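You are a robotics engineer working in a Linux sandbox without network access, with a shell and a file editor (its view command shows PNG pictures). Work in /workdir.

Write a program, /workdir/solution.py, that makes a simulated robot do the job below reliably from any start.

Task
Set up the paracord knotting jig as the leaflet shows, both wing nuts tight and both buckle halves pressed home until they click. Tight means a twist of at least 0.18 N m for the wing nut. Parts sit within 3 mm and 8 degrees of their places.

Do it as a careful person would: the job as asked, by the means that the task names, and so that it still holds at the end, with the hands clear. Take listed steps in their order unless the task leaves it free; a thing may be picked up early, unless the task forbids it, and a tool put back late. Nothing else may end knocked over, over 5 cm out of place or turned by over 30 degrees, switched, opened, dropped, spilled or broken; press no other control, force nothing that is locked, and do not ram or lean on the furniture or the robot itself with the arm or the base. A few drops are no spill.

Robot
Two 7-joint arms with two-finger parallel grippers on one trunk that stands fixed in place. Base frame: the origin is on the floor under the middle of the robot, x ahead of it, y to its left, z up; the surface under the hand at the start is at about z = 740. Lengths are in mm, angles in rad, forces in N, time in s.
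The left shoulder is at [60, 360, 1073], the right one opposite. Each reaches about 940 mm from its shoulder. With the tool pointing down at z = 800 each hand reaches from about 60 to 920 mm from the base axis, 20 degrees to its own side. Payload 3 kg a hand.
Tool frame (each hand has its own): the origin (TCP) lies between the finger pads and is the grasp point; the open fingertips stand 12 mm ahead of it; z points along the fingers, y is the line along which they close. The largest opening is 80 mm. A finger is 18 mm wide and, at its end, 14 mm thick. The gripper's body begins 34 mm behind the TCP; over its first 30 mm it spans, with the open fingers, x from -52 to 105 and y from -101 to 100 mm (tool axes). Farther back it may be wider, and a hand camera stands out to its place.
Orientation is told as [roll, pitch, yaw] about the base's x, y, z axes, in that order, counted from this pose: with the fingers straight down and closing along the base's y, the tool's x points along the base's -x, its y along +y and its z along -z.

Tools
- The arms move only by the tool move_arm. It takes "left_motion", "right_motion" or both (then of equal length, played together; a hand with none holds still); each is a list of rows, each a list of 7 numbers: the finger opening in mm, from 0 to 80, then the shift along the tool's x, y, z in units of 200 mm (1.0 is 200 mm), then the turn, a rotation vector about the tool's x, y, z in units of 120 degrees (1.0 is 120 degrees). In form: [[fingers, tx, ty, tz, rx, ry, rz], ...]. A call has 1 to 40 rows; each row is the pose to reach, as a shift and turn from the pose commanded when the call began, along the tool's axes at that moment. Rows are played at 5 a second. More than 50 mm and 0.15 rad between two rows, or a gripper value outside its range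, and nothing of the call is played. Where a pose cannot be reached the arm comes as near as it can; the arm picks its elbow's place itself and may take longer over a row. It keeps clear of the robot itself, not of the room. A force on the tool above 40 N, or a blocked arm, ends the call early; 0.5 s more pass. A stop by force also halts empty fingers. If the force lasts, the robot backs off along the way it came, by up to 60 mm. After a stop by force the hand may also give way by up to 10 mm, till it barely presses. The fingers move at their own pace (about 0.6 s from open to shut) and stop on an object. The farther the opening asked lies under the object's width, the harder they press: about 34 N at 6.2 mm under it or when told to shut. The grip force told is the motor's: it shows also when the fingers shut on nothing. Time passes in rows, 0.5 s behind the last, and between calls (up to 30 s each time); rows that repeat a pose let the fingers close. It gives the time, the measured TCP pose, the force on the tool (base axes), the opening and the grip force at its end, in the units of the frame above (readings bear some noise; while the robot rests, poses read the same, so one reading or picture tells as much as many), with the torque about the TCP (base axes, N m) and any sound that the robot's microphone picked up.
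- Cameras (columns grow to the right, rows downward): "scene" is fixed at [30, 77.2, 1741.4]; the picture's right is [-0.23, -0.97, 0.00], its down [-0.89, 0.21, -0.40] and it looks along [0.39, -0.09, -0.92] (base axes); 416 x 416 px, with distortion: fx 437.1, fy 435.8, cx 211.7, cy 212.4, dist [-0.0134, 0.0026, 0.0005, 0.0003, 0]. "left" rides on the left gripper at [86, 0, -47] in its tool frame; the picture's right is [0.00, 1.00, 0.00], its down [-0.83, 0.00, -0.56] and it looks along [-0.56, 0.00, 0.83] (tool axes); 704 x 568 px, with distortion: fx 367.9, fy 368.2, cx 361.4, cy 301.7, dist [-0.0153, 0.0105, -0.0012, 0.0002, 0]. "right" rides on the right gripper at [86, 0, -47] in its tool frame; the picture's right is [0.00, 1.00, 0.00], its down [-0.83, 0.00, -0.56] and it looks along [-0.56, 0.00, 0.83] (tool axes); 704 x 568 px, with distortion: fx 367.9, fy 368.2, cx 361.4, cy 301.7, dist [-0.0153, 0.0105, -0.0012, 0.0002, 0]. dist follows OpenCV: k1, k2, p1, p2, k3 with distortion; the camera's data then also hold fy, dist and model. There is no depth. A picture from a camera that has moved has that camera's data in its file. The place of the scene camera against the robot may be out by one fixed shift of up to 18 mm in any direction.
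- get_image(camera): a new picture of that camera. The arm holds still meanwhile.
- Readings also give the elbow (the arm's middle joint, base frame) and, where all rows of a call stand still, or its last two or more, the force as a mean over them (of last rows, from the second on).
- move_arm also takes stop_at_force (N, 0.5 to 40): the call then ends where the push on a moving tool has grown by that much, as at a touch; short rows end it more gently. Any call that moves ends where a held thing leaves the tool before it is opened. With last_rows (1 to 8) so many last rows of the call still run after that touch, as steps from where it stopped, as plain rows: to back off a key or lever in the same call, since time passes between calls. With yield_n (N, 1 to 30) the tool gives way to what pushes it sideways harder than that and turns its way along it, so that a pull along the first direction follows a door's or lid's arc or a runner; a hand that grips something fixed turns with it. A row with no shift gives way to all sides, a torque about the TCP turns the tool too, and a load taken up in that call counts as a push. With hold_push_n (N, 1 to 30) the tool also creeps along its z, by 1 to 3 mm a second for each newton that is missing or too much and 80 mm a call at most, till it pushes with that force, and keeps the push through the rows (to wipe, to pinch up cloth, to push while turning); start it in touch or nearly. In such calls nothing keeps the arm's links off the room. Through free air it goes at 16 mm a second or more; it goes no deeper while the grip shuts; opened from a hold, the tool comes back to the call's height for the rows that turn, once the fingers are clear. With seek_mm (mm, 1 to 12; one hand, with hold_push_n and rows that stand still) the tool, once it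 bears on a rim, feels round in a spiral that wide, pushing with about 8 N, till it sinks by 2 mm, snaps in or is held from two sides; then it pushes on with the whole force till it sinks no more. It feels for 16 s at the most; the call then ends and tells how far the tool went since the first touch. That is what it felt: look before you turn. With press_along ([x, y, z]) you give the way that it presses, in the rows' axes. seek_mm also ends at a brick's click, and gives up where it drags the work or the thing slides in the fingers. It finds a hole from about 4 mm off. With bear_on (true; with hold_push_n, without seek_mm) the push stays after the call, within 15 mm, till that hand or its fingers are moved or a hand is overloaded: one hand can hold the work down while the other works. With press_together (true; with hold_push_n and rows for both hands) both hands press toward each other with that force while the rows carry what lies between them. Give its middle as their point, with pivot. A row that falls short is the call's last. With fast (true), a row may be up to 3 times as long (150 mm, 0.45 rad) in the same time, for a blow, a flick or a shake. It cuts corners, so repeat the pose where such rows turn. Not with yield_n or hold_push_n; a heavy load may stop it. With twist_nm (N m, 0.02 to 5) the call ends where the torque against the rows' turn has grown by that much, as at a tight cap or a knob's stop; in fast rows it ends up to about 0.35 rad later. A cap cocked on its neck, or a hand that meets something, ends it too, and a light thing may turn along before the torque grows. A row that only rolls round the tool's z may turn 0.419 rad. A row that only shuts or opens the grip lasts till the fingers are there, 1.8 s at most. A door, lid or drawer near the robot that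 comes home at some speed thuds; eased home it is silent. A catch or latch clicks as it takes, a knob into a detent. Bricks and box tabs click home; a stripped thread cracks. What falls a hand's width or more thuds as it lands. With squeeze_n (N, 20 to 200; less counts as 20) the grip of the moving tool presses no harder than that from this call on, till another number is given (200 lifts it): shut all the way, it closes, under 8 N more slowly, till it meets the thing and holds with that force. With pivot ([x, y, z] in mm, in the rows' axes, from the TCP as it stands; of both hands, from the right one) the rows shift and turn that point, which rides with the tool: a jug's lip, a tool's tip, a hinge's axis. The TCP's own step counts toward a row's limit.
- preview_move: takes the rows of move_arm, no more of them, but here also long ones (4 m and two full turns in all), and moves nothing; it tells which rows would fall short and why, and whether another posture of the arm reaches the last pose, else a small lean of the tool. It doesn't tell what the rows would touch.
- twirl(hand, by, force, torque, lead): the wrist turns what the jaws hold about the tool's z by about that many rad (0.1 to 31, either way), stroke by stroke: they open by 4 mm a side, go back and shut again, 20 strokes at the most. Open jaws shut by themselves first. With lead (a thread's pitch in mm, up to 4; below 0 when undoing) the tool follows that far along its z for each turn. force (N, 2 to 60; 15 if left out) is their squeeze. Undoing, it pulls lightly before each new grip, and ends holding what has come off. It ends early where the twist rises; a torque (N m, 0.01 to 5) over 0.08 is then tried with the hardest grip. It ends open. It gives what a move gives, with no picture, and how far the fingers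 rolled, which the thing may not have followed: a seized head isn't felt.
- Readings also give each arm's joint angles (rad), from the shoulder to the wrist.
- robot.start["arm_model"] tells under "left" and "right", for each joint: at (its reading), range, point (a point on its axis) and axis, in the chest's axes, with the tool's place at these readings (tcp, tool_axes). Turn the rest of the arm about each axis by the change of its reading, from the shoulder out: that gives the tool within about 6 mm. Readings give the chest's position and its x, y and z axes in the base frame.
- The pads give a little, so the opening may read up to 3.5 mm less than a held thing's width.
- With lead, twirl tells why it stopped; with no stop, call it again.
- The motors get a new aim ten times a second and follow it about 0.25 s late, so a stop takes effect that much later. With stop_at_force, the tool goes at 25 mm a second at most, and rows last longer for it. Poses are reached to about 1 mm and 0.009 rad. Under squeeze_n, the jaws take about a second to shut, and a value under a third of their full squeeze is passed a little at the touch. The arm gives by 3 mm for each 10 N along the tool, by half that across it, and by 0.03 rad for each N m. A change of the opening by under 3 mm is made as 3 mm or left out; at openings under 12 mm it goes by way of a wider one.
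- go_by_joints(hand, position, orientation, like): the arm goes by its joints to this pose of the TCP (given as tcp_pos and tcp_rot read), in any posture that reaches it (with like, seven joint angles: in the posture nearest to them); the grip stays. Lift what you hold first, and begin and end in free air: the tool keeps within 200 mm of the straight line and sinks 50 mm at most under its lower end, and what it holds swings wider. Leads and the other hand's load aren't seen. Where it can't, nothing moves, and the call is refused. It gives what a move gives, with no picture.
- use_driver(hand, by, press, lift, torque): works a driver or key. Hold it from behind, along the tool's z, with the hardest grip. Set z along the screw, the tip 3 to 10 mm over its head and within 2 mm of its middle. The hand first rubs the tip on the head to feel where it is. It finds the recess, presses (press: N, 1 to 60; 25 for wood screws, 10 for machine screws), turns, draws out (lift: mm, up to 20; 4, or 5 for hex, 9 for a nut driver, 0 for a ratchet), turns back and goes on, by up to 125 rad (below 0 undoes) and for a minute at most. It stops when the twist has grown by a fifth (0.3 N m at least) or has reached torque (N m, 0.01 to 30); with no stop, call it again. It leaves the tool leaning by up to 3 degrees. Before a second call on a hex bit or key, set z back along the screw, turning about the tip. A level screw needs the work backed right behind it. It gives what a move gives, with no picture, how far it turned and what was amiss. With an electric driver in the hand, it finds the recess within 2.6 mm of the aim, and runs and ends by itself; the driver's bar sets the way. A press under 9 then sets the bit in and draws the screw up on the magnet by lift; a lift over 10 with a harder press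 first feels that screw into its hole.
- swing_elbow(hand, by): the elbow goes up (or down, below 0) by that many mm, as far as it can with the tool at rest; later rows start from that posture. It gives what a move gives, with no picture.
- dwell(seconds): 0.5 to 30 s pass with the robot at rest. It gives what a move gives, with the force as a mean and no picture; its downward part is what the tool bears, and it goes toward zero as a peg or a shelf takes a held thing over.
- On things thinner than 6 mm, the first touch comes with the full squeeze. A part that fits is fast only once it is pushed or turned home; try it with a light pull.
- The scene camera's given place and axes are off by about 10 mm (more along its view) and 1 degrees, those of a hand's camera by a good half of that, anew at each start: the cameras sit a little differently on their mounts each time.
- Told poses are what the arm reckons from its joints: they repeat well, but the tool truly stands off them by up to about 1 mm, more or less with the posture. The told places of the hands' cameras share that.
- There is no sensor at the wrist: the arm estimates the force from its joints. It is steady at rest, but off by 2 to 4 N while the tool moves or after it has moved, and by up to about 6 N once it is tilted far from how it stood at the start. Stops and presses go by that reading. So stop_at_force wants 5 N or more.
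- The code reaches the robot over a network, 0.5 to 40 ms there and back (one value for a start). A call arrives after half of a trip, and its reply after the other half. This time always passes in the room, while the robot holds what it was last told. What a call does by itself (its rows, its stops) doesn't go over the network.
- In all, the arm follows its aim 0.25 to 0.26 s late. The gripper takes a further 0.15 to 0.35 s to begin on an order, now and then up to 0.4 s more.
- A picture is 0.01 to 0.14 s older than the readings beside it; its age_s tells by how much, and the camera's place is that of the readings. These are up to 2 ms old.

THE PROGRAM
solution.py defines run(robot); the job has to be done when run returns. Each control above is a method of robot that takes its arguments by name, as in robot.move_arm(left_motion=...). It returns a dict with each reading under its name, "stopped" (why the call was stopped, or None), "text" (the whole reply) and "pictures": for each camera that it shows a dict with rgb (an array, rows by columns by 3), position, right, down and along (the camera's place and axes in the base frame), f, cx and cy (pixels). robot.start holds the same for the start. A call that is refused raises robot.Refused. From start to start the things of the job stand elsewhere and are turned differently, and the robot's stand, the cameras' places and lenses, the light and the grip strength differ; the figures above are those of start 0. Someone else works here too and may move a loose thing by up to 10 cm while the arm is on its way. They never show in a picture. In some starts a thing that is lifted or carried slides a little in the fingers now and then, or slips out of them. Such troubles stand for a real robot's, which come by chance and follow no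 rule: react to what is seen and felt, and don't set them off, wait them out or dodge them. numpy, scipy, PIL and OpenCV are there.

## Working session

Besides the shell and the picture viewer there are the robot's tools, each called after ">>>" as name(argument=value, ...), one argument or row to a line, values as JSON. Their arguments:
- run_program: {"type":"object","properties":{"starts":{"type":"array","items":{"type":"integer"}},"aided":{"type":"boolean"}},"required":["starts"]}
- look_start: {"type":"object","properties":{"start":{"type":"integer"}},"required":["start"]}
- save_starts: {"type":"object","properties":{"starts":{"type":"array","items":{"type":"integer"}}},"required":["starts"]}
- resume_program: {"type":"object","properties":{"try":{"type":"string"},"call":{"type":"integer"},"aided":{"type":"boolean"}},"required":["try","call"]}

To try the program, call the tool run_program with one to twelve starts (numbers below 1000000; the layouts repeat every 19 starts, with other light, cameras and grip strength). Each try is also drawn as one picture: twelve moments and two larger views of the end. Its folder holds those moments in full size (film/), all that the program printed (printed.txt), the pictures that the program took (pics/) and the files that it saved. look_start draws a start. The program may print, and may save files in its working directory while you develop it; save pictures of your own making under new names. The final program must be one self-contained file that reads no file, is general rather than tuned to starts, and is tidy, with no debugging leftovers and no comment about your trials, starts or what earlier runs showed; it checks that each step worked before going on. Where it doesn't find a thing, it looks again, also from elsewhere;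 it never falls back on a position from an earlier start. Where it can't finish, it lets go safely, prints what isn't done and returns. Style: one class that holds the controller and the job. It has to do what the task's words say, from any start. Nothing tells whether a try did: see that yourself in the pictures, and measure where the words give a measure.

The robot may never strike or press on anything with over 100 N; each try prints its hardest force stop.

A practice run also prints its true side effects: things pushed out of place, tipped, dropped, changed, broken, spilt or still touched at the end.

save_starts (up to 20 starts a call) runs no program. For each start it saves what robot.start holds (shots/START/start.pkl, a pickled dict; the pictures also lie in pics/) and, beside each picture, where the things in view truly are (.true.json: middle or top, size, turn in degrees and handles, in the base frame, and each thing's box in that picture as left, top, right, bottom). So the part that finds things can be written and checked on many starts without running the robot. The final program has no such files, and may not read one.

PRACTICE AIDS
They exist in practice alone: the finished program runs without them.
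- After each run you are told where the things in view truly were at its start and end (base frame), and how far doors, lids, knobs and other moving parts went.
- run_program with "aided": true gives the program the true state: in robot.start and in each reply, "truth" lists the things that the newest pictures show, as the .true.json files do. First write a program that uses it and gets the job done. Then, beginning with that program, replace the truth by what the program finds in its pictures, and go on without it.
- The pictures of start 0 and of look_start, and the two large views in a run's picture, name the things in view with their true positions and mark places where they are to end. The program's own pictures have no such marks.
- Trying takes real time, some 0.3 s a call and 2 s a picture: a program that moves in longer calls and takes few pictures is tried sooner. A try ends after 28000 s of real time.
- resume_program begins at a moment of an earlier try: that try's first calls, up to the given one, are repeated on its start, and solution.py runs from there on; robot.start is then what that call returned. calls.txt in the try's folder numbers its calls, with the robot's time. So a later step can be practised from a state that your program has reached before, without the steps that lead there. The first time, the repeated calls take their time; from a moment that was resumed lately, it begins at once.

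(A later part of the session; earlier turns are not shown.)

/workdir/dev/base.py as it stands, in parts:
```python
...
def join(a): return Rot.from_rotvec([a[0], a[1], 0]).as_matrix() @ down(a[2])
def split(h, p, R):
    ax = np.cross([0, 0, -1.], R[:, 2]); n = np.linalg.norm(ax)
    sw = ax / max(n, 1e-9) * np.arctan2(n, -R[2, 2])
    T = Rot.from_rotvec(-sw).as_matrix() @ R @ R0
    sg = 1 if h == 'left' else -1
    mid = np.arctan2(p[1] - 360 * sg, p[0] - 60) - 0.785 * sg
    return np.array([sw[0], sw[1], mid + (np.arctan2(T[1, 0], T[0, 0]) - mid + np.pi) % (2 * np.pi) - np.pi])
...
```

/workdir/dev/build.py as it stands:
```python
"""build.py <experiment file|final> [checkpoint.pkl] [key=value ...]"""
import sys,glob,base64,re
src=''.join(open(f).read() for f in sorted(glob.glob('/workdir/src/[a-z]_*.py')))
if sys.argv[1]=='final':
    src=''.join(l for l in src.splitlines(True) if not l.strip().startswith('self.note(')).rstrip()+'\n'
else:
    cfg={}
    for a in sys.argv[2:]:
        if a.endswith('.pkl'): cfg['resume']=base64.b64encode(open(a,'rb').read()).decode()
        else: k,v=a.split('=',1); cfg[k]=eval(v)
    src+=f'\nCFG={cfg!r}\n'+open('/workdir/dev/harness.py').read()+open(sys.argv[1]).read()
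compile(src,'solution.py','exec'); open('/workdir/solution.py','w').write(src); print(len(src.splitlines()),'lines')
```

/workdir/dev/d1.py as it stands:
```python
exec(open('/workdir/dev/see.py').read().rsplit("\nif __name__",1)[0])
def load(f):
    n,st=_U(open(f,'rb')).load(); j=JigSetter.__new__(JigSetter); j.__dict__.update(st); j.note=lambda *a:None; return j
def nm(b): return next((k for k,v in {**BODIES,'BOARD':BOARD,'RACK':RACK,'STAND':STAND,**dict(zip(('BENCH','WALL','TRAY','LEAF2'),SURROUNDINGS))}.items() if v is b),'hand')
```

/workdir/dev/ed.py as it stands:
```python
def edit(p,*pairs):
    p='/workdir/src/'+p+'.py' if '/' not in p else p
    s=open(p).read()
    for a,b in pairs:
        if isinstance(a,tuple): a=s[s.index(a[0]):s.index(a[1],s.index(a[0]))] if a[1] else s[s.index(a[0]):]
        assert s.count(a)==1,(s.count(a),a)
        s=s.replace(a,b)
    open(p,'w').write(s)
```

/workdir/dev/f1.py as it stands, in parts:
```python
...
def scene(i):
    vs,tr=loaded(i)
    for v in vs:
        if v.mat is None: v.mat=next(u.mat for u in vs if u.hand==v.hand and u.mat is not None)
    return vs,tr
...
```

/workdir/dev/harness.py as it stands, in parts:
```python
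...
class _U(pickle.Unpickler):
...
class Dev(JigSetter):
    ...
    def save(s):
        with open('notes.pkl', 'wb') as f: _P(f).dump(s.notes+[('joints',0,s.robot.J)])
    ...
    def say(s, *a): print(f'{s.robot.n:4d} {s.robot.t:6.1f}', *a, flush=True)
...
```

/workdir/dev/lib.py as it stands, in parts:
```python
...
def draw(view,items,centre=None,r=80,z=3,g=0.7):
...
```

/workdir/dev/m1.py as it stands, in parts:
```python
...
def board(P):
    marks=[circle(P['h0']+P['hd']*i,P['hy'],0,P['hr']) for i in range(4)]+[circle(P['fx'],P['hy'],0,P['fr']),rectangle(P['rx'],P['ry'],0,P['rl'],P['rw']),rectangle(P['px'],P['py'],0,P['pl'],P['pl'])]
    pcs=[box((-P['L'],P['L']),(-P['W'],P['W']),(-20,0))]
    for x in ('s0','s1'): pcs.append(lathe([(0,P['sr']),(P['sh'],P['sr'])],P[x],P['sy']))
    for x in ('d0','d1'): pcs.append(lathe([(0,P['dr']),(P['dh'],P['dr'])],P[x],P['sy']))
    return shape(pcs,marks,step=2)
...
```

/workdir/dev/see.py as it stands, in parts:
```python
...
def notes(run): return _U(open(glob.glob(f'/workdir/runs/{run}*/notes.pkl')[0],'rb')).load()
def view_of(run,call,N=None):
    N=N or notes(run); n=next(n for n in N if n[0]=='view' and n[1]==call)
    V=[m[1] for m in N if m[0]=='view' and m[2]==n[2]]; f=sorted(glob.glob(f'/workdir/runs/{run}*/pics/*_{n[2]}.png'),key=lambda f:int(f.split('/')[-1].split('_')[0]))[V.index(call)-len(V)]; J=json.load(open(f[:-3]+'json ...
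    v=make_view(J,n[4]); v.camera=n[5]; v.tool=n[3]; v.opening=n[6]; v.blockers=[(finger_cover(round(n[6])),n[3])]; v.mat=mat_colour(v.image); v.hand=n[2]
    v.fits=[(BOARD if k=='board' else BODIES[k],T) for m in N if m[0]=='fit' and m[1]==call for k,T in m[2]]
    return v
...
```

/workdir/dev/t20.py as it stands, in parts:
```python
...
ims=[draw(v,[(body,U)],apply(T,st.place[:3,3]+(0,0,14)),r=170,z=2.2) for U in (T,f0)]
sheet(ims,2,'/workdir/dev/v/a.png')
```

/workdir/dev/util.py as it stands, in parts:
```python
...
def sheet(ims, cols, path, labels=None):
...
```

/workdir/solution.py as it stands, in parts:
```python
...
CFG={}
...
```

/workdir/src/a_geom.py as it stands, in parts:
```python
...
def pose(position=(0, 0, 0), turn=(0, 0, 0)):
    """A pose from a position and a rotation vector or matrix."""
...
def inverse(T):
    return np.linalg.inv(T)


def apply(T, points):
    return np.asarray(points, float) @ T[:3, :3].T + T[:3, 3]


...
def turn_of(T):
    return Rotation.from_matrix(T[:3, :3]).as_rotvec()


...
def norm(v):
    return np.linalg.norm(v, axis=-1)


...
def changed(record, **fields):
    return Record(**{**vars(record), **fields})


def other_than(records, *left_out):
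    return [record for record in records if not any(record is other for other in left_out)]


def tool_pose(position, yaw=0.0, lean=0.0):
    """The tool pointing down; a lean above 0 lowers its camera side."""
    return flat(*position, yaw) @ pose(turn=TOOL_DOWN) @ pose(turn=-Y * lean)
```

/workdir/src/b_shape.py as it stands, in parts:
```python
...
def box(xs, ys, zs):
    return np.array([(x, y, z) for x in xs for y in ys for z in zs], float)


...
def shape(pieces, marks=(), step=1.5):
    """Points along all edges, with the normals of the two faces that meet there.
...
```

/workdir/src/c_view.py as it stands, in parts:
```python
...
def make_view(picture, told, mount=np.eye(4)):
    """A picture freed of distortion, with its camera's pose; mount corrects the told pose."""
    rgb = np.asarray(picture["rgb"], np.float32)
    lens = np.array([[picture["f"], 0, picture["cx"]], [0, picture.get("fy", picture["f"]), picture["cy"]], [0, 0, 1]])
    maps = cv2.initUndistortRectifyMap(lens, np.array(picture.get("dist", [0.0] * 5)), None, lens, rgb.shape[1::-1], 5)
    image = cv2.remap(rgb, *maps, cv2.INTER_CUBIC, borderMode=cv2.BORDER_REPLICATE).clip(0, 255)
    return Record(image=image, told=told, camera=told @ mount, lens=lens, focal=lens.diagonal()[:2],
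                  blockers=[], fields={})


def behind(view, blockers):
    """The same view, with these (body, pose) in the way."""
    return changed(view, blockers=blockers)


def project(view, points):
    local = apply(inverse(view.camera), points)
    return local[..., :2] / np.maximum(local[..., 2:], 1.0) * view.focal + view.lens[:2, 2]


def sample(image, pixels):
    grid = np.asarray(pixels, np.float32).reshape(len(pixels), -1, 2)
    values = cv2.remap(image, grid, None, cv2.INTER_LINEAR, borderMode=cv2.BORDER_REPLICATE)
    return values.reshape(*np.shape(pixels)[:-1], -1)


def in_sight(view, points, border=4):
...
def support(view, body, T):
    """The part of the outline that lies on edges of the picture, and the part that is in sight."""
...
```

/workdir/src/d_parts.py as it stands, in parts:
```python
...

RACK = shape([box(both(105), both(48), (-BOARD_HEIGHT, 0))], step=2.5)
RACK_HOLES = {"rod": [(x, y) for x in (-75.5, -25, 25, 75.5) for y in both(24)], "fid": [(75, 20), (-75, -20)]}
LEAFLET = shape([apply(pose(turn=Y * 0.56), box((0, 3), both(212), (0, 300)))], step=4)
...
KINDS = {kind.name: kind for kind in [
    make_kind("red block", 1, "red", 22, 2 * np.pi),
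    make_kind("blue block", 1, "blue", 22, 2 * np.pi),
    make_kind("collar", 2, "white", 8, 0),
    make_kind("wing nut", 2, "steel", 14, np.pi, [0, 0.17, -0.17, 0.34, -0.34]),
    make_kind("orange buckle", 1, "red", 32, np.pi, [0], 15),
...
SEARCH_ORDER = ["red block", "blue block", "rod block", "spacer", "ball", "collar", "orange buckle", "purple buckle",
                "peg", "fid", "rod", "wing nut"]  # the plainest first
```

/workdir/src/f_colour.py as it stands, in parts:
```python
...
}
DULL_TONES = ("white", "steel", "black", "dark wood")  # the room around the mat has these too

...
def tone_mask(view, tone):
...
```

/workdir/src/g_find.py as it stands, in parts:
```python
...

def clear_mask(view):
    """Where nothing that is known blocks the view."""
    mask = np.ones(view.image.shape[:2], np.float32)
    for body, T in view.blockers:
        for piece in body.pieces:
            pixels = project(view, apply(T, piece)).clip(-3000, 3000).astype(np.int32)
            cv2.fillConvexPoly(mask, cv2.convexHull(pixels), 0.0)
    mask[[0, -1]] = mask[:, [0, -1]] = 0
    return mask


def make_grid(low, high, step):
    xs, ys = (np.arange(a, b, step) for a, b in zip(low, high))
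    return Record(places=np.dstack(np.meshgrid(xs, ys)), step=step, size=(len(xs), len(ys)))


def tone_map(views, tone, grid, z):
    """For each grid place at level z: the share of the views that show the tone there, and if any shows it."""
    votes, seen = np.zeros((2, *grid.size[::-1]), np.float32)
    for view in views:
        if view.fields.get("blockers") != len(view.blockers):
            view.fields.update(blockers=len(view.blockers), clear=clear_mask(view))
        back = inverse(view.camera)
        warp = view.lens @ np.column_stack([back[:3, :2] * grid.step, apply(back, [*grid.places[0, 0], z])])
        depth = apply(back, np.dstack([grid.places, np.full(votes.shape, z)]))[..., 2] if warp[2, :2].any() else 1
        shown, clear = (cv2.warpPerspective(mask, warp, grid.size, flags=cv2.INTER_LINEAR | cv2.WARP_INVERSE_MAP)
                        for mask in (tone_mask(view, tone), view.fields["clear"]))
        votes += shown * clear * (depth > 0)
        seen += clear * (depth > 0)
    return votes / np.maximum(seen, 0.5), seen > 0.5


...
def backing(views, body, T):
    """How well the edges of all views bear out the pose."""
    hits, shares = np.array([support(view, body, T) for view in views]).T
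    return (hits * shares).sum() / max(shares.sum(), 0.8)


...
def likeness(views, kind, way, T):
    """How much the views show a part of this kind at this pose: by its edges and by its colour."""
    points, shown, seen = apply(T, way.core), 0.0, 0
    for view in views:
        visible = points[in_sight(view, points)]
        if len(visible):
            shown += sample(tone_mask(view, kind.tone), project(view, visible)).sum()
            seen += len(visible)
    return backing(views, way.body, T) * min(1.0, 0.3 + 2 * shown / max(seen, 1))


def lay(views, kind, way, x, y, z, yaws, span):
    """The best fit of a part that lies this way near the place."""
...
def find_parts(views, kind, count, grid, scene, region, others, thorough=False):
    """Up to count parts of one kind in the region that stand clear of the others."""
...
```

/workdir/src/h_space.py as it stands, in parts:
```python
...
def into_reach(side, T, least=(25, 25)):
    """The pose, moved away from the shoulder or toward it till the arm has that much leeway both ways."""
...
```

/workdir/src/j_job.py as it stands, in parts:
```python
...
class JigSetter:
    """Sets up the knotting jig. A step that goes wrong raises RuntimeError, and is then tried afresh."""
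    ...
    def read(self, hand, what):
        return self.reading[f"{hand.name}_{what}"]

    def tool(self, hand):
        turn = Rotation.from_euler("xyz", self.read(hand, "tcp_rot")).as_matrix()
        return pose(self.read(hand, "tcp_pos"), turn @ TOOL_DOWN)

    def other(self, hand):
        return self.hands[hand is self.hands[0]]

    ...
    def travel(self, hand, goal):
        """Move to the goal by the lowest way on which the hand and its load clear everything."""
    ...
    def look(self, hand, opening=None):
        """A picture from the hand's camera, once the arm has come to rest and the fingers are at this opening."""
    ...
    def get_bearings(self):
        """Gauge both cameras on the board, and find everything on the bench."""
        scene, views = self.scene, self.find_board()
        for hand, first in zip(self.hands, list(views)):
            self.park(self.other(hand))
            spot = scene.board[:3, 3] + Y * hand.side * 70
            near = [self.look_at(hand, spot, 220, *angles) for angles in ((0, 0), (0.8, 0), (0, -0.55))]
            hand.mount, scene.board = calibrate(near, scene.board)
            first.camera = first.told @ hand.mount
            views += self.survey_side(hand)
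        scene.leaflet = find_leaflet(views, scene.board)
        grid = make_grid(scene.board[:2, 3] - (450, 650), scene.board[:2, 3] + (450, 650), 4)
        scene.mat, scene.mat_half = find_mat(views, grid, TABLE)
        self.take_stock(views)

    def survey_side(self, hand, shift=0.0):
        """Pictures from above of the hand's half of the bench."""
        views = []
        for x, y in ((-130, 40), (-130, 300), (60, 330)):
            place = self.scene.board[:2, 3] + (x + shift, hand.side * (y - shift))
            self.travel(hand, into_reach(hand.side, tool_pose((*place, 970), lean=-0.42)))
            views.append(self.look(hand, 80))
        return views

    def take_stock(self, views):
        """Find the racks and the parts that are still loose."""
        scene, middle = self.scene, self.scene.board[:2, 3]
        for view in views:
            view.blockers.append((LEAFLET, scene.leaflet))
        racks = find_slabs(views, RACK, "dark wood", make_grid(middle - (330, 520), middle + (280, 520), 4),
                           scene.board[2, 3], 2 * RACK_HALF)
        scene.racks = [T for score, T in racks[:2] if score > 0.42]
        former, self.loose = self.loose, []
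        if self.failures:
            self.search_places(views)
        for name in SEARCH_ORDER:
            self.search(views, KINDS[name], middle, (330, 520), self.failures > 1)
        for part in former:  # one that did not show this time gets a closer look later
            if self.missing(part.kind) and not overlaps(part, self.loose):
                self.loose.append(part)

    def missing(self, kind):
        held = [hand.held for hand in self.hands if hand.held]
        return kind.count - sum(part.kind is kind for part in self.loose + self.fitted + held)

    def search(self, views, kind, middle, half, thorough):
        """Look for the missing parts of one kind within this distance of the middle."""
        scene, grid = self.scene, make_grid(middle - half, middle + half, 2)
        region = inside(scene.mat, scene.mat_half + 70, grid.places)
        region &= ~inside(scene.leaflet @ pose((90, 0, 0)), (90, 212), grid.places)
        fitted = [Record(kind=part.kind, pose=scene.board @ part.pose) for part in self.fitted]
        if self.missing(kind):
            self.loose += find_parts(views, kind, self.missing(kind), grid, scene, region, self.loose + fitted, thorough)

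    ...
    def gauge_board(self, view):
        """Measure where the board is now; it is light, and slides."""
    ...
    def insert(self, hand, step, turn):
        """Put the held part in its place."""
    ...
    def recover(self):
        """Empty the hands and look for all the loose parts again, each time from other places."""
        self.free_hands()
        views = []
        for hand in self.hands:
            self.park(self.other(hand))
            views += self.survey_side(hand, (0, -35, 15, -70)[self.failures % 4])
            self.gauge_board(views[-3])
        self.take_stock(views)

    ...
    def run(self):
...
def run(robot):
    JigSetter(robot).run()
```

```bash
cd /workdir; cat > dev/st3.py <<'EOF'
exec(open('/workdir/dev/d1.py').read())
for f in sorted(sum((glob.glob(f'/workdir/runs/{a}*/log.txt') for a in sys.argv[1:]),[])):
    L=open(f).read().splitlines(); run=f.split('/')[3]; J=None
    for i,l in enumerate(L):
        m=re.match(r'\s*(\d+)\s+([\d.]+) plan (\D+) \[(.*?)\] (\w+)',l)
        if m: kind=m[3]; c0=int(m[1]); frm=m[4]
        m=re.match(r'\s*\[(\d+) move_arm\].*row (\d+) \((\w+).*left the tool',l)
        if m:
            c=int(m[1]); h=int(m[3]=='right')
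            try:
                J=J or dict(next(n for n in notes(run) if n[0]=='joints')[2]); tp=J[c][h][0]; prev=J[max(k for k in J if k<c)][h][0]
            except Exception: tp=prev=None
            cks=sorted(int(x.split('ck')[-1][:-4]) for x in glob.glob(f'/workdir/runs/{run}/ck*.pkl')); ck=[k for k in cks if k>c+5]
            out=''
            try:
                st=_U(open(f'/workdir/runs/{run}/ck{ck[0]}.pkl','rb')).load()[1]
                p=min((p for p in st['loose'] if p.kind.name==kind),key=lambda p:norm(p.pose[:2,3]-tp[:2])); out=f"{p.pose[:3,3].round()} {'up' if p.way.upright else 'LYING'}"
            except Exception as e: out='?'
            print(run[:12],kind,'row',m[2],np.round(prev) if prev else '','->',np.round(tp) if tp else '','thud' if 'thud' in l+L[i-1]+L[i+1] else '',out)
EOF
python dev/st3.py 030 032 033 035
```

```text
030_start0 collar row 9  ->   ?
030_start1 red block row 3  ->   ?
030_start1 peg row 8  ->  thud ?
030_start1 peg row 6  ->  thud ?
030_start1 peg row 4  ->   ?
032_start0 purple buckle row 9 [402. 130. 800.] -> [402. 129. 767.]  [436. 119. 745.] LYING
032_start0 peg row 24 [411.   2. 835.] -> [412.   3. 818.]  ?
032_start2 rod block row 17 [410.   5. 830.] -> [ 564. -174.  854.] thud ?
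033_start16 fid row 30 [ 699. -270.  860.] -> [752. -37. 846.]  ?
033_start6 blue block row 1 [ 579. -131.  784.] -> [ 578. -131.  790.]  [ 565. -140.  740.] up
033_start6 wing nut row 1 [ 542. -125.  814.] -> [ 542. -125.  822.]  [ 546. -124.  747.] LYING
033_start6 wing nut row 1 [ 542. -163.  776.] -> [ 542. -163.  778.]  [ 533. -164.  747.] LYING
033_start9 collar row 16 [ 606. -265.  813.] -> [498. 157. 871.] thud [314. 256. 740.] up
033_start9 collar row 2 [314. 257. 776.] -> [314. 257. 814.]  [320. 266. 740.] up
035_start19 rod block row 12 [450.  13. 837.] -> [ 561. -171.  823.]  [ 560. -171.  746.] up
035_start31 rod row 14 [618. 225. 880.] -> [623. -80. 983.] thud [622. 273. 745.] up
035_start33 peg row 4 [ 505. -109.  820.] -> [ 503. -109.  807.]  [ 401. -108.  747.] LYING
035_start33 fid row 15 [ 542. -285.  862.] -> [507.  55. 851.]  ?
```

```bash
cd /workdir; cat > /tmp/e3.py <<'EOF'
import sys; sys.path.insert(0,'/workdir/dev')
from ed import edit
edit('j_job',
(('    def survey_side(self','    def take_stock('),
'''    def survey_side(self, hand):
        """Pictures from above of the hand's half of the bench: after a failure more, and from other places."""
        views, shift = [], (0, -35, 15, -70)[self.failures % 4]
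        for x, y in [(-130, 40), (-130, 300), (60, 330)] + [(20, 60)] * bool(self.failures):
            place = self.scene.board[:2, 3] + (x + shift, hand.side * (y - shift))
            self.travel(hand, into_reach(hand.side, tool_pose((*place, 970), lean=-0.42)))
            views.append(self.look(hand, 80))
        return views

'''),
('''            views += self.survey_side(hand, (0, -35, 15, -70)[self.failures % 4])
            self.gauge_board(views[-3])
''','''            views += self.survey_side(hand)
            self.gauge_board(views[-1])
'''),
('''            self.search(views, KINDS[name], middle, (330, 520), self.failures > 1)
''','''            self.search(views, KINDS[name], middle, (330, 520), self.failures > 0)
'''),
('''        if self.missing(kind):
            self.loose += find_parts(''','''        alike = [(part.kind.body, part.pose) for part in fitted if LOOKS.get(part.kind.tone, part.kind.tone) == LOOKS.get(kind.tone, kind.tone)]
        views = [behind(view, view.blockers + alike + [(RULER, scene.board)] * (LOOKS.get(kind.tone, kind.tone) == "steel")) for view in views]
        if self.missing(kind):
            self.loose += find_parts('''),
)
edit('f_colour',('''DULL_TONES =''','''LOOKS = {"white": "steel"}
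DULL_TONES ='''))
edit('d_parts',('''RACK = shape(''','''RULER = shape([box((-191, 71), (7.5, 20.7), (-1, 0))], step=300)
RACK = shape('''))
edit('c_view',('''blockers=[], fields={})''','''blockers=[], masks={}, fields={})'''),('changed(view, blockers=blockers)','changed(view, blockers=blockers, masks={})'))
edit('g_find',
(('    mask = np.ones(view','def make_grid'),'''    if len(view.blockers) not in view.masks:
        mask = view.masks[len(view.blockers)] = np.ones(view.image.shape[:2], np.float32)
        for body, T in view.blockers:
            for piece in body.pieces:
                pixels = project(view, apply(T, piece)).clip(-3000, 3000).astype(np.int32)
                cv2.fillConvexPoly(mask, cv2.convexHull(pixels), 0.0)
        mask[[0, -1]] = mask[:, [0, -1]] = 0
    return view.masks[len(view.blockers)]


'''),
('''        if view.fields.get("blockers") != len(view.blockers):
            view.fields.update(blockers=len(view.blockers), clear=clear_mask(view))
''',''),
('view.fields["clear"]','clear_mask(view)'),
(('    points, shown, seen = apply(T, way.core)','    return backing(views, way.body, T) *'),
'''    shown = seen = 0.0
    for view in views:
        pixels = project(view, apply(T, way.core))
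        clear = sample(clear_mask(view), pixels)
        shown += (sample(tone_mask(view, kind.tone), pixels) * clear).sum()
        seen += clear.sum()
'''))
EOF
python /tmp/e3.py; cat > dev/x7.py <<'EOF'


class Drop(Dev):
    countdown = None
    def take(s, hand, part, T, grip):
        super().take(hand, part, T, grip)
        if not s.failures and not s.dropped and s.countdown is None and part.kind.name in CFG.get('kinds', KINDS): s.countdown = int(s.rng.integers(5, 27))
    def do_step(s, step):
        s.countdown = None; s.dropped = s.failures > 0
        if s.failures >= CFG.get('patience', 2) and not s.retry:
            s.say('SKIP', step.kind.name); s.loose = other_than(s.loose, *[p for p in s.loose if p.kind is step.kind and norm(p.pose[:2,3]-s.scene.board[:2,3])<210][:1])
            s.fitted.append(Record(kind=step.kind, pose=pose((0, 0, -500)), step=step, done=True)); return
        s.retry = False
        super().do_step(step)
    def recover(s):
        super().recover(); s.retry = s.failures <= CFG.get('patience', 2)
    def take_stock(s, views):
        s.notes.append(('stock', views[-1].call, [v.call for v in views], s.scene.board, [(p.step, p.pose) for p in s.fitted], s.failures, getattr(s, 'last_drop', None))); super().take_stock(views)
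    def inspect(s): pass
    def play(s, hand, poses, **o):
        if hand.held and s.countdown is not None and not o.get('hold_push_n') and not s.other(hand).held:
            if len(poses) > s.countdown:
                k = s.countdown; s.countdown = None; s.dropped = True; part = hand.held
                batch = poses[:k + 3][:40]; w = min(part.width + 10, 80)
                rows = [[max(hand.opening, 0) if i < k else w, *D[:3, 3] / 200, *turn_of(D) / np.radians(120)] for i, D in enumerate(inverse(hand.aim) @ batch)]
                s.reading = s.robot.move_arm(**{f"{hand.name}_motion": np.array(rows).tolist()}, **o); hand.aim = s.tool(hand); hand.opening = w
                s.last_drop = (part.kind.name, hand.aim[:3, 3]); s.say('DROP', part.kind.name, hand.aim[:3, 3].round()); super().play(hand, [hand.aim] * 2)
                raise RuntimeError('dropped on purpose')
            s.countdown -= len(poses)
        return super().play(hand, poses, **o)


def run(robot):
    job = Drop(robot); job.retry = False; job.rng = np.random.default_rng(int(abs(robot.start['left_tcp_pos'][0]) * 10) + CFG.get('seed', 0))
    import contextlib
    with open('log.txt', 'w') as f, contextlib.redirect_stdout(f):
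        try: job.failures = CFG.get('recover', job.failures); job.run()
        except Exception: print('CRASH', traceback.format_exc()[-700:])
    job.save()
    L = open('log.txt').read().splitlines()
    print('\n'.join(L if CFG.get('verbose') else [l[:130] for l in L if l.startswith('CRASH') or 'SKIP' in l or 'leant' in l][:9] + [f'{job.robot.n} calls {job.robot.t} s, drops {sum("DROP" in l for l in L)}']))
EOF
cat > dev/t22.py <<'EOF'
"""re-run take_stock offline on a recovery: t22.py run ck firstcall lastcall"""
exec(open('/workdir/dev/d1.py').read())
run=sys.argv[1]; N=notes(run); st=_U(open(f'/workdir/runs/{run}/ck{sys.argv[2]}.pkl','rb')).load()[1]
j=JigSetter.__new__(JigSetter); j.__dict__.update(st); j.failures=1; j.note=lambda *a:None
V=[view_of(run,n[1],N) for n in N if n[0]=='view' and int(sys.argv[3])<=n[1]<=int(sys.argv[2])]
for v in V: v.mat=v.mat if v.mat is not None else V[0].mat
t=time.time(); j.take_stock(V); print(len(V),time.time()-t,[(p.kind.name,round(p.score,2),p.pose[:3,3].round(),p.way.upright) for p in j.loose if p.kind.name==sys.argv[4]])
EOF
export OMP_NUM_THREADS=1 OPENBLAS_NUM_THREADS=1; python dev/t22.py 035_start31 676 652 rod; python dev/t22.py 035_start31 701 677 rod;  python dev/t22.py 035_start33 842 818 fid; python dev/t22.py 035_start30 291 267 "wing nut"
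```

```text
6 37.99579405784607 []
6 33.03377318382263 [('rod', np.float64(0.45), array([621., -25., 765.]), False)]
6 5.659955024719238 [('fid', np.float64(0.77), array([507.,  59., 763.]), False)]
6 50.52664804458618 [('wing nut', np.float64(0.52), array([ 420., -158.,  747.]), False)]
```

```bash
cd /workdir; cat > dev/t23.py <<'EOF'
exec(open('/workdir/dev/t22.py').read().split('t=time')[0])
k=KINDS['rod']; B=j.scene.board
for v in V: v.blockers+= [(LEAFLET,j.scene.leaflet),(RULER,B)]+[(p.kind.body,B@p.pose) for p in j.fitted if p.kind.tone in('steel','white')]
f=lay(V,k,k.standing,623,-29,B[2,3],np.zeros(1),8); print(f.score,f.pose[:3,3],[np.round(support(v,k.body,f.pose),2) for v in V])
ims=[]
for v in V:
    if support(v,k.body,f.pose)[1]>0.2:
        c=apply(f.pose,(0,0,50)); ims.append(draw(v,[],c,r=70,z=2.5))
        w=changed(v,image=np.dstack([tone_mask(v,'steel')*255,tone_mask(v,'steel')*clear_mask(v)*255,clear_mask(v)*80])); ims.append(draw(w,[],c,r=70,z=2.5))
sheet(ims,4,'/workdir/dev/v/a.png')
EOF
python dev/t23.py 035_start31 676 652
```

```text
0.14608162978132036 [623.53 -27.42 759.88] [array([0.58, 0.52]), array([0.48, 0.42]), array([0., 0.]), array([0.41, 0.61]), array([0., 0.]), array([0., 0.])]
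```

View /workdir/dev/v/a.png

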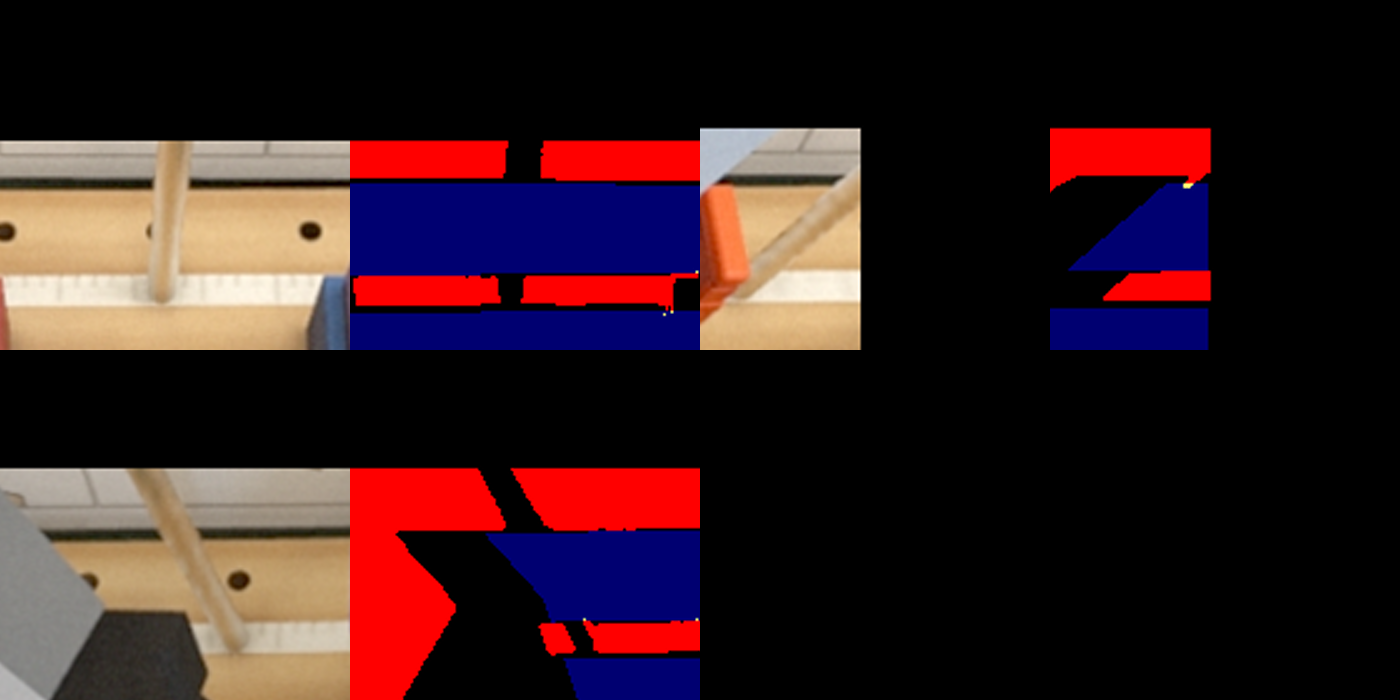

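```bash
cd /workdir; cat > /tmp/e4.py <<'EOF'
import sys; sys.path.insert(0,'/workdir/dev')
from ed import edit
edit('j_job',
('''            self.search(views, KINDS[name], middle, (330, 520), self.failures > 0)
''','''            self.search(views, KINDS[name], middle, (330, 520), False)
        for name in SEARCH_ORDER:
            self.search(views, KINDS[name], middle, (330, 520), True)
'''))
edit('g_find',
('''    shown = seen = 0.0
''','''    points, shown, seen = apply(T, way.core), 0.0, 0.0
'''),
('''        pixels = project(view, apply(T, way.core))
''','''        pixels = project(view, points)
'''),
('''        seen += clear.sum()
''','''        seen += max(clear.sum(), 0.5 * in_sight(view, points).sum())
'''))
EOF
python /tmp/e4.py
python dev/build.py dev/x7.py patience=1
```

```text
1835 lines
```

>>> run_program(
  starts=[20,22,33,36],
  aided=true,
)

```text
start 20: the program ran to its end; ended at 3079 s after 1515 calls; force stops 0; side effects: none; picture: runs/036_start20/film.png
truly, at the start (base frame, mm): jig board middle [522.0, 135.0, 772.0], turned -91.0 degrees; red end block middle [338.0, 253.0, 763.0], turned -109.0 degrees; nylon collar middle [701.0, 462.0, 744.0], turned 14.0 degrees; blue end block middle [335.0, 53.0, 764.0], turned 113.0 degrees; nylon collar middle [557.0, -99.0, 744.0], turned 39.0 degrees; rod block middle [362.0, 154.0, 758.0], turned -167.0 degrees; knotting rod middle [532.0, 434.0, 792.0], turned -90.0 degrees; cord peg middle [288.0, 395.0, 760.0], turned -73.0 degrees; knotting rod middle [532.0, 386.0, 792.0], turned -90.0 degrees; cord peg middle [429.0, 482.0, 760.0], turned 172.0 degrees; knotting rod middle [482.0, 434.0, 792.0], turned -90.0 degrees; cord peg middle [482.0, 483.0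, 760.0], turned 24.0 degrees; knotting rod middle [482.0, 386.0, 792.0], turned -90.0 degrees; cord peg middle [430.0, 205.0, 760.0], turned -177.0 degrees; core ball middle [410.0, -61.0, 754.0], turned 58.0 degrees; rod spacer middle [414.0, 38.0, 745.0], turned -103.0 degrees
truly, at the end (base frame, mm): jig board middle [524.0, 134.0, 772.0], turned -93.0 degrees; red end block middle [510.0, 282.0, 783.0], turned -93.0 degrees; nylon collar middle [513.0, 310.0, 790.0], turned 70.0 degrees; blue end block middle [425.0, 91.0, 770.0], turned 122.0 degrees; nylon collar middle [502.0, 124.0, 764.0], turned -172.0 degrees; rod block middle [514.0, -12.0, 777.0], turned 87.0 degrees; knotting rod middle [532.0, 434.0, 792.0], turned -90.0 degrees; cord peg middle [362.0, -18.0, 747.0], turned 127.0 degrees; knotting rod middle [532.0, 386.0, 792.0], turned -103.0 degrees; cord peg middle [568.0, 236.0, 766.0], turned 85.0 degrees; knotting rod middle [398.0, 219.0, 745.0], turned 140.0 degrees; cord peg middle [565.0, 181.0, 766.0], turned 178.0 degrees; knotting rod middle [373.0, -55.0, 787.0], turned -30.0 degrees; cord peg middle [571.0, 292.0, 766.0], turned 8.0 degrees; core ball middle [389.0, -68.0, 754.0], turned 45.0 degrees; rod spacer middle [414.0, 38.0, 745.0], turned -103.0 degrees
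 187  347.6 SKIP blue block
 325  642.6 SKIP collar
 399  819.1 SKIP wing nut
 740 1556.3 SKIP purple buckle
 814 1709.6 SKIP rod block
 859 1804.3 SKIP ball
 903 1888.7 SKIP rod
 989 2069.2 SKIP rod
1034 2170.4 SKIP rod
1515 calls 3079.5 s, drops 16

start 22: the program ran to its end; ended at 3093 s after 1508 calls; force stops 0; side effects: none; picture: runs/036_start22/film.png
truly, at the start (base frame, mm): jig board middle [610.0, -75.0, 772.0], turned -90.0 degrees; red end block middle [499.0, 47.0, 763.0], turned -69.0 degrees; nylon collar middle [611.0, 292.0, 744.0], turned 169.0 degrees; blue end block middle [404.0, -254.0, 764.0], turned 51.0 degrees; nylon collar middle [378.0, -127.0, 744.0], turned 177.0 degrees; rod block middle [392.0, -34.0, 758.0], turned -68.0 degrees; knotting rod middle [615.0, 232.0, 792.0], turned -86.0 degrees; cord peg middle [467.0, 297.0, 760.0], turned 14.0 degrees; knotting rod middle [619.0, 184.0, 792.0], turned -86.0 degrees; cord peg middle [376.0, 130.0, 760.0], turned -26.0 degrees; knotting rod middle [565.0, 228.0, 792.0], turned -86.0 degrees; cord peg middle [391.0, 295.0, 760.0], turned 113.0 degrees; knotting rod middle [569.0, 180.0, 792.0], turned -86.0 degrees; cord peg middle [464.0, 128.0, 760.0], turned -133.0 degrees; core ball middle [507.0, -218.0, 754.0], turned 131.0 degrees; rod spacer middle [503.0, -96.0, 745.0], turned 112.0 degrees
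truly, at the end (base frame, mm): jig board middle [609.0, -75.0, 772.0], turned -90.0 degrees; red end block middle [586.0, 72.0, 783.0], turned -89.0 degrees; nylon collar middle [561.0, -105.0, 815.0], turned -84.0 degrees; blue end block middle [578.0, -118.0, 812.0], turned 105.0 degrees; nylon collar middle [586.0, 99.0, 790.0], turned 133.0 degrees; rod block middle [610.0, -223.0, 771.0], turned 0.0 degrees; knotting rod middle [615.0, 232.0, 792.0], turned -86.0 degrees; cord peg middle [647.0, -81.0, 766.0], turned -1.0 degrees; knotting rod middle [619.0, 184.0, 792.0], turned -86.0 degrees; cord peg middle [618.0, -61.0, 767.0], turned -128.0 degrees; knotting rod middle [565.0, 228.0, 792.0], turned -86.0 degrees; cord peg middle [642.0, 26.0, 774.0], turned 127.0 degrees; knotting rod middle [440.0, -14.0, 745.0], turned -35.0 degrees; cord peg middle [647.0, -25.0, 766.0], turned -142.0 degrees; core ball middle [536.0, -124.0, 754.0], turned 166.0 degrees; rod spacer middle [503.0, -95.0, 745.0], turned 112.0 degrees
 186  366.4 SKIP blue block
 328  672.9 SKIP collar
 573 1257.1 SKIP wing nut
 722 1567.0 SKIP purple buckle
 797 1716.0 SKIP rod block
 859 1829.7 SKIP ball
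 921 1946.6 SKIP rod
 964 2031.8 SKIP rod
1026 2156.9 SKIP rod
1508 calls 3093.4 s, drops 12

start 33: the program ran to its end; ended at 883 s after 450 calls; force stops 0; side effects: none; picture: runs/036_start33/film.png
truly, at the start (base frame, mm): jig board middle [547.0, -5.0, 772.0], turned 88.0 degrees; red end block middle [373.0, 202.0, 763.0], turned -96.0 degrees; nylon collar middle [433.0, 199.0, 744.0], turned 7.0 degrees; blue end block middle [346.0, -100.0, 764.0], turned -91.0 degrees; nylon collar middle [632.0, -241.0, 744.0], turned -73.0 degrees; rod block middle [421.0, 75.0, 758.0], turned -102.0 degrees; knotting rod middle [560.0, 349.0, 792.0], turned -90.0 degrees; cord peg middle [553.0, 232.0, 760.0], turned -176.0 degrees; knotting rod middle [560.0, 301.0, 792.0], turned -90.0 degrees; cord peg middle [741.0, 274.0, 760.0], turned 128.0 degrees; knotting rod middle [510.0, 349.0, 792.0], turned -90.0 degrees; cord peg middle [412.0, 406.0, 760.0], turned -150.0 degrees; knotting rod middle [510.0, 301.0, 792.0], turned -90.0 degrees; cord peg middle [693.0, 290.0, 760.0], turned -5.0 degrees; core ball middle [451.0, -86.0, 754.0], turned 159.0 degrees; rod spacer middle [380.0, -11.0, 745.0], turned -78.0 degrees
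truly, at the end (base frame, mm): jig board middle [547.0, -5.0, 772.0], turned 88.0 degrees; red end block middle [358.0, 213.0, 763.0], turned -100.0 degrees; nylon collar middle [571.0, 67.0, 764.0], turned 7.0 degrees; blue end block middle [338.0, -14.0, 771.0], turned -105.0 degrees; nylon collar middle [563.0, -181.0, 764.0], turned -61.0 degrees; rod block middle [422.0, 75.0, 758.0], turned -103.0 degrees; cord peg middle [553.0, 232.0, 760.0], turned -176.0 degrees; knotting rod middle [560.0, 301.0, 792.0], turned -90.0 degrees; cord peg middle [741.0, 274.0, 760.0], turned 128.0 degrees; cord peg middle [412.0, 406.0, 760.0], turned -150.0 degrees; knotting rod middle [510.0, 301.0, 792.0], turned -90.0 degrees; cord peg middle [693.0, 290.0, 760.0], turned -5.0 degrees; core ball middle [451.0, -86.0, 754.0], turned 159.0 degrees; rod spacer middle [382.0, -10.0, 745.0], turned -81.0 degrees; lacing fid middle [543.0, -286.0, 784.0], turned -82.0 degrees; pronged buckle middle [386.0, -203.0, 745.0], turned 68.0 degrees
 132  240.2 SKIP red block
 205  403.5 SKIP blue block
CRASH e), 'MISSING', [k.name for k in KINDS.values() if j.missing(k)])
450 calls 883.1 s, drops 4

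start 36: the program ran to its end; ended at 3206 s after 1632 calls; force stops 0; side effects: none; picture: runs/036_start36/film.png
truly, at the start (base frame, mm): jig board middle [510.0, 25.0, 772.0], turned -90.0 degrees; red end block middle [383.0, 174.0, 763.0], turned 15.0 degrees; nylon collar middle [306.0, 291.0, 744.0], turned 49.0 degrees; blue end block middle [311.0, -212.0, 764.0], turned 74.0 degrees; nylon collar middle [425.0, 87.0, 744.0], turned -20.0 degrees; rod block middle [364.0, 57.0, 758.0], turned -92.0 degrees; knotting rod middle [536.0, 324.0, 792.0], turned -97.0 degrees; cord peg middle [608.0, 344.0, 760.0], turned 58.0 degrees; knotting rod middle [530.0, 277.0, 792.0], turned -97.0 degrees; cord peg middle [333.0, 404.0, 760.0], turned -11.0 degrees; knotting rod middle [487.0, 330.0, 792.0], turned -97.0 degrees; cord peg middle [286.0, 364.0, 760.0], turned -138.0 degrees; knotting rod middle [481.0, 283.0, 792.0], turned -97.0 degrees; cord peg middle [484.0, 399.0, 760.0], turned 14.0 degrees; core ball middle [393.0, -9.0, 754.0], turned -179.0 degrees; rod spacer middle [322.0, -58.0, 745.0], turned -4.0 degrees
truly, at the end (base frame, mm): jig board middle [514.0, 23.0, 772.0], turned -95.0 degrees; red end block middle [453.0, 167.0, 777.0], turned -73.0 degrees; blue end block middle [489.0, -19.0, 784.0], turned 85.0 degrees; nylon collar middle [435.0, 109.0, 744.0], turned -12.0 degrees; rod block middle [502.0, -126.0, 764.0], turned -95.0 degrees; knotting rod middle [284.0, 217.0, 745.0], turned -11.0 degrees; cord peg middle [551.0, 15.0, 766.0], turned 74.0 degrees; knotting rod middle [518.0, -113.0, 809.0], turned 31.0 degrees; cord peg middle [561.0, 125.0, 766.0], turned 26.0 degrees; knotting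 rod middle [489.0, -110.0, 809.0], turned -117.0 degrees; cord peg middle [565.0, 180.0, 766.0], turned -144.0 degrees; knotting rod middle [516.0, -142.0, 809.0], turned -171.0 degrees; cord peg middle [556.0, 70.0, 766.0], turned 53.0 degrees; core ball middle [502.0, -126.0, 795.0], turned 2.0 degrees; rod spacer middle [502.0, -126.0, 849.0], turned 86.0 degrees; lacing fid middle [574.0, -142.0, 743.0], turned 4.0 degrees
 118  223.5 SKIP red block
 265  530.4 SKIP collar
 346  708.9 SKIP collar
 753 1636.8 SKIP orange buckle
1201 2464.3 SKIP rod
1361 2752.1 SKIP peg
1627 3192.4 SKIP fid
1632 calls 3206.1 s, drops 18
```

```bash
cd /workdir; tail -8 runs/036_start33/log.txt | cut -c1-200; cat > /tmp/q.py <<'EOF'
exec(open('/workdir/dev/d1.py').read())
N=notes('036_start20'); S=[n for n in N if n[0]=='stock']; s=S[2]; print(s[2],s[5],s[6])
for c in s[2]:
    t=next(n for n in N if n[0]=='view' and n[1]==c)[7]
    print(type(t), len(t), [x for x in (t if isinstance(t,list) else t.values()) if 'blue end' in str(x)][:1])
    if c>s[2][1]: break
print({x['name'] for n in N if n[0]=='view' and n[7] for x in n[7]})
EOF
python /tmp/q.py | cut -c1-700
```

```text
 450  883.1 place wing nut 0.15 [-1.73 -0.92  6.  ]
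CRASH e), 'MISSING', [k.name for k in KINDS.values() if j.missing(k)])
                                                                                                ~~~~~~~~^^^^^^^^^^^^^^^^^^^^^^^^^^^^^^^^^^^^^^^^^^^^^^^^^^^^^^^^
  File "solution.py", line 1779, in <genexpr>
    super().take_stock(views); j.say('stock', j.scene.board[:2, 3].round(), len(j.scene.racks), ' '.join(f'{p.kind.name[:3]}{p.score*100:.0f}' for p in j.loose), 'MISSING', [k.name for k in KINDS.valu
                                                                                                                             ^^^^^^^
AttributeError: 'types.SimpleNamespace' object has no attribute 'score'

[133, 136, 139, 142, 147, 150, 153, 156] 1 ('blue block', array([499.7,  66.9, 850.5]))
<class 'list'> 16 [{'name': 'blue end block', 'centre': [426.0, 83.0, 771.0], 'size': [88.0, 40.0, 48.0], 'yaw': 119.0, 'tilt': 9, 'foot_top_z': [740.0, 802.0]}]
<class 'list'> 16 [{'name': 'blue end block', 'centre': [426.0, 83.0, 771.0], 'size': [88.0, 40.0, 48.0], 'yaw': 119.0, 'tilt': 9, 'foot_top_z': [740.0, 802.0]}]
<class 'list'> 16 [{'name': 'blue end block', 'centre': [426.0, 83.0, 771.0], 'size': [88.0, 40.0, 48.0], 'yaw': 119.0, 'tilt': 9, 'foot_top_z': [740.0, 802.0]}]
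{'core ball', 'knotting rod', 'rod block', 'nylon collar', 'blue end block', 'red end block', 'rod spacer', 'jig board', 'cord peg'}
```

```bash
cd /workdir; sed -i "s/{p.score\*100:.0f}/{getattr(p,\"score\",0)*100:.0f}/" dev/harness.py; cat > dev/dr.py <<'EOF'
"""list drops: dr.py run..."""
exec(open('/workdir/dev/d1.py').read())
TN={'red block':'red end block','blue block':'blue end block','collar':'nylon collar','rod':'knotting rod','peg':'cord peg','ball':'core ball','spacer':'rod spacer','rod block':'rod block','fid':'lacing fid'}
def drops(run):
    N=notes(run); VN={n[1]:n for n in N if n[0]=='view'}; out=[]; last=None
    for s in [n for n in N if n[0]=='stock' and n[6]]:
        if last is not None and np.allclose(s[6][1],last): out[-1].stocks.append(s); continue
        last=s[6][1]; kind=s[6][0]
        prev=[c for c in VN if c<s[2][0]][-1]; old=[x for c in [c for c in VN if c<s[2][0]][-3:] for x in VN[c][7] or [] if x['name']==TN.get(kind)]
        new=[x for c in s[2] for x in VN[c][7] or [] if x['name']==TN.get(kind) and not any(norm(np.array(x['centre'])-o['centre'])<2 for o in old)]
        out.append(Record(run=run,N=N,kind=kind,at=last,stocks=[s],true=new[0] if new else None))
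    return out
if __name__=='__main__':
  for run in sys.argv[1:]:
    L=open(glob.glob(f'/workdir/runs/{run}*/log.txt')[0]).read().splitlines()
    I=[i for i,l in enumerate(L) if 'DROP' in l]
    for k,d in enumerate(drops(run)):
        seg=L[I[k]+2:]; end=next((i for i,l in enumerate(seg) if ' shows ' in l or 'SKIP' in l or 'strokes' in l or 'unload' in l),len(seg)-1); tr=[l[9:60] for l in seg[:end] if l.startswith('Trouble')]
        t=d.true; print(run[4:],k,d.stocks[0][1],d.kind,d.at.round(),t and (t['centre'],t['yaw'],t.get('tilt')),'SKIP' if 'SKIP' in seg[end] else 'ok',tr[:1] or '')
EOF
python dev/dr.py 036_start20 036_start22 036_start33 036_start36 | sed 's/\.0//g; s/  */ /g'
```

```text
start20 0 93 red block [503. 307. 822.] ([500, 281, 806], -92, 6) ok 
start20 1 156 blue block [500. 67. 850.] ([426, 83, 771], 119, 9) SKIP ['the blue block was not found']
start20 2 230 collar [702. 462. 910.] None ok 
start20 3 294 collar [501. 62. 843.] ([500, 124, 764], -169, 180) SKIP ['the collar was not found']
start20 4 441 wing nut [350. -34. 790.] None ok 
start20 5 591 orange buckle [326. -15. 798.] None ok 
start20 6 669 purple buckle [ 363. -147. 779.] None SKIP ['no clear way for the left hand']
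start20 7 783 rod block [516. -15. 839.] ([512, -13, 777], 83, 21) SKIP ['the rod block was not found']
start20 8 859 ball [374. -76. 803.] ([386, -66, 754], 49, 27) SKIP 
start20 9 903 rod [532. 386. 931.] ([529, 401, 799], -92, 21) SKIP 
start20 10 1034 rod [435. 220. 901.] ([398, 219, 745], 140, 90) SKIP 
start20 11 1081 rod [374. -56. 834.] None SKIP 
start20 12 1198 peg [511. 356. 936.] ([499, 405, 780], 47, 0) SKIP ['the fingers met something on the way to the peg']
start20 13 1338 peg [450. 445. 896.] ([433, 474, 760], 179, 0) ok 
start20 14 1403 peg [375. 3. 816.] ([362, -18, 747], 127, 89) ok 
start20 15 1479 fid [561. 72. 820.] None SKIP ['the fid was not found']
start22 0 89 red block [467. 45. 831.] ([490, 41, 763], -172, 0) ok 
start22 1 155 blue block [ 587. -142. 828.] ([587, -116, 813], 91, 13) SKIP ['the blue block was not found']
start22 2 235 collar [588. 101. 819.] ([588, 100, 790], 132, 0) ok 
start22 3 297 collar [ 588. -147. 872.] ([581, -123, 821], -94, 13) SKIP ['the collar was not found']
start22 4 369 wing nut [ 492. -193. 847.] None ok 
start22 5 614 orange buckle [ 431. -385. 844.] None ok 
start22 6 766 rod block [ 610. -225. 792.] ([610, -223, 771], 0, 15) SKIP ['the rod block was not found']
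start22 7 964 rod [459. 14. 870.] ([440, -14, 745], -35, 90) SKIP 
start22 8 1203 peg [646. -80. 858.] ([618, -61, 767], -128, 89) ok 
start22 9 1264 peg [648. -26. 821.] ([647, -25, 766], -142, 0) ok 
start22 10 1331 peg [648. 31. 808.] ([642, 26, 774], 127, 21) SKIP ['the peg was not found']
start22 11 1472 fid [ 648. -135. 841.] None SKIP ['the fid cannot be reached']
start33 0 92 red block [362. 220. 880.] ([358, 213, 763], -100, 0) SKIP ['the left hand did not get there: stopped in row 3 (']
start33 1 249 collar [ 564. -180. 821.] ([564, -181, 764], -45, 0) ok 
start33 2 321 collar [572. 68. 821.] ([572, 67, 764], 44, 0) ok 
start33 3 392 wing nut [367. 55. 846.] None ok ['the fingers met something on the way to the wing nu']
start36 0 87 red block [452. 189. 882.] ([457, 166, 783], -52, 0) SKIP ['its place cannot be reached']
start36 1 162 blue block [488. -44. 852.] ([488, -20, 784], 89, 0) ok 
start36 2 227 collar [456. 144. 828.] ([435, 109, 744], -12, 0) SKIP ['the fingers met something on the way to the collar']
start36 3 308 collar [476. -30. 872.] ([72, -151, 50], -122, 180) SKIP ['dropped on purpose']
start36 4 389 wing nut [ 383. -143. 771.] None ok 
start36 5 573 wing nut [403. -88. 800.] None ok 
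start36 6 794 purple buckle [ 416. -208. 868.] None ok 
start36 7 868 rod block [ 501. -126. 814.] ([500, -128, 778], -95, 0) ok 
start36 8 930 ball [ 501. -126. 826.] ([502, -127, 795], -36, 30) ok 
start36 9 994 rod [ 515. -112. 862.] ([517, -113, 809], -58, 0) ok 
start36 10 1057 rod [535. 324. 984.] ([489, 345, 765], -116, 90) ok 
start36 11 1118 rod [426. 139. 895.] ([284, 217, 745], -11, 90) ok 
start36 12 1242 spacer [ 502. -127. 896.] ([502, -126, 849], -4, 0) ok 
start36 13 1309 peg [550. 15. 808.] ([551, 15, 766], 74, 0) SKIP ['the left hand did not get there: stopped in row 3 (']
start36 14 1405 peg [556. 71. 791.] ([555, 70, 766], 54, 0) ok 
start36 15 1466 peg [520. 176. 897.] ([483, 221, 780], -14, 0) ok 
start36 16 1529 peg [566. 180. 848.] ([570, 177, 780], -143, 0) ok 
start36 17 1596 fid [ 571. -195. 892.] None SKIP ['the fid cannot be reached']
```

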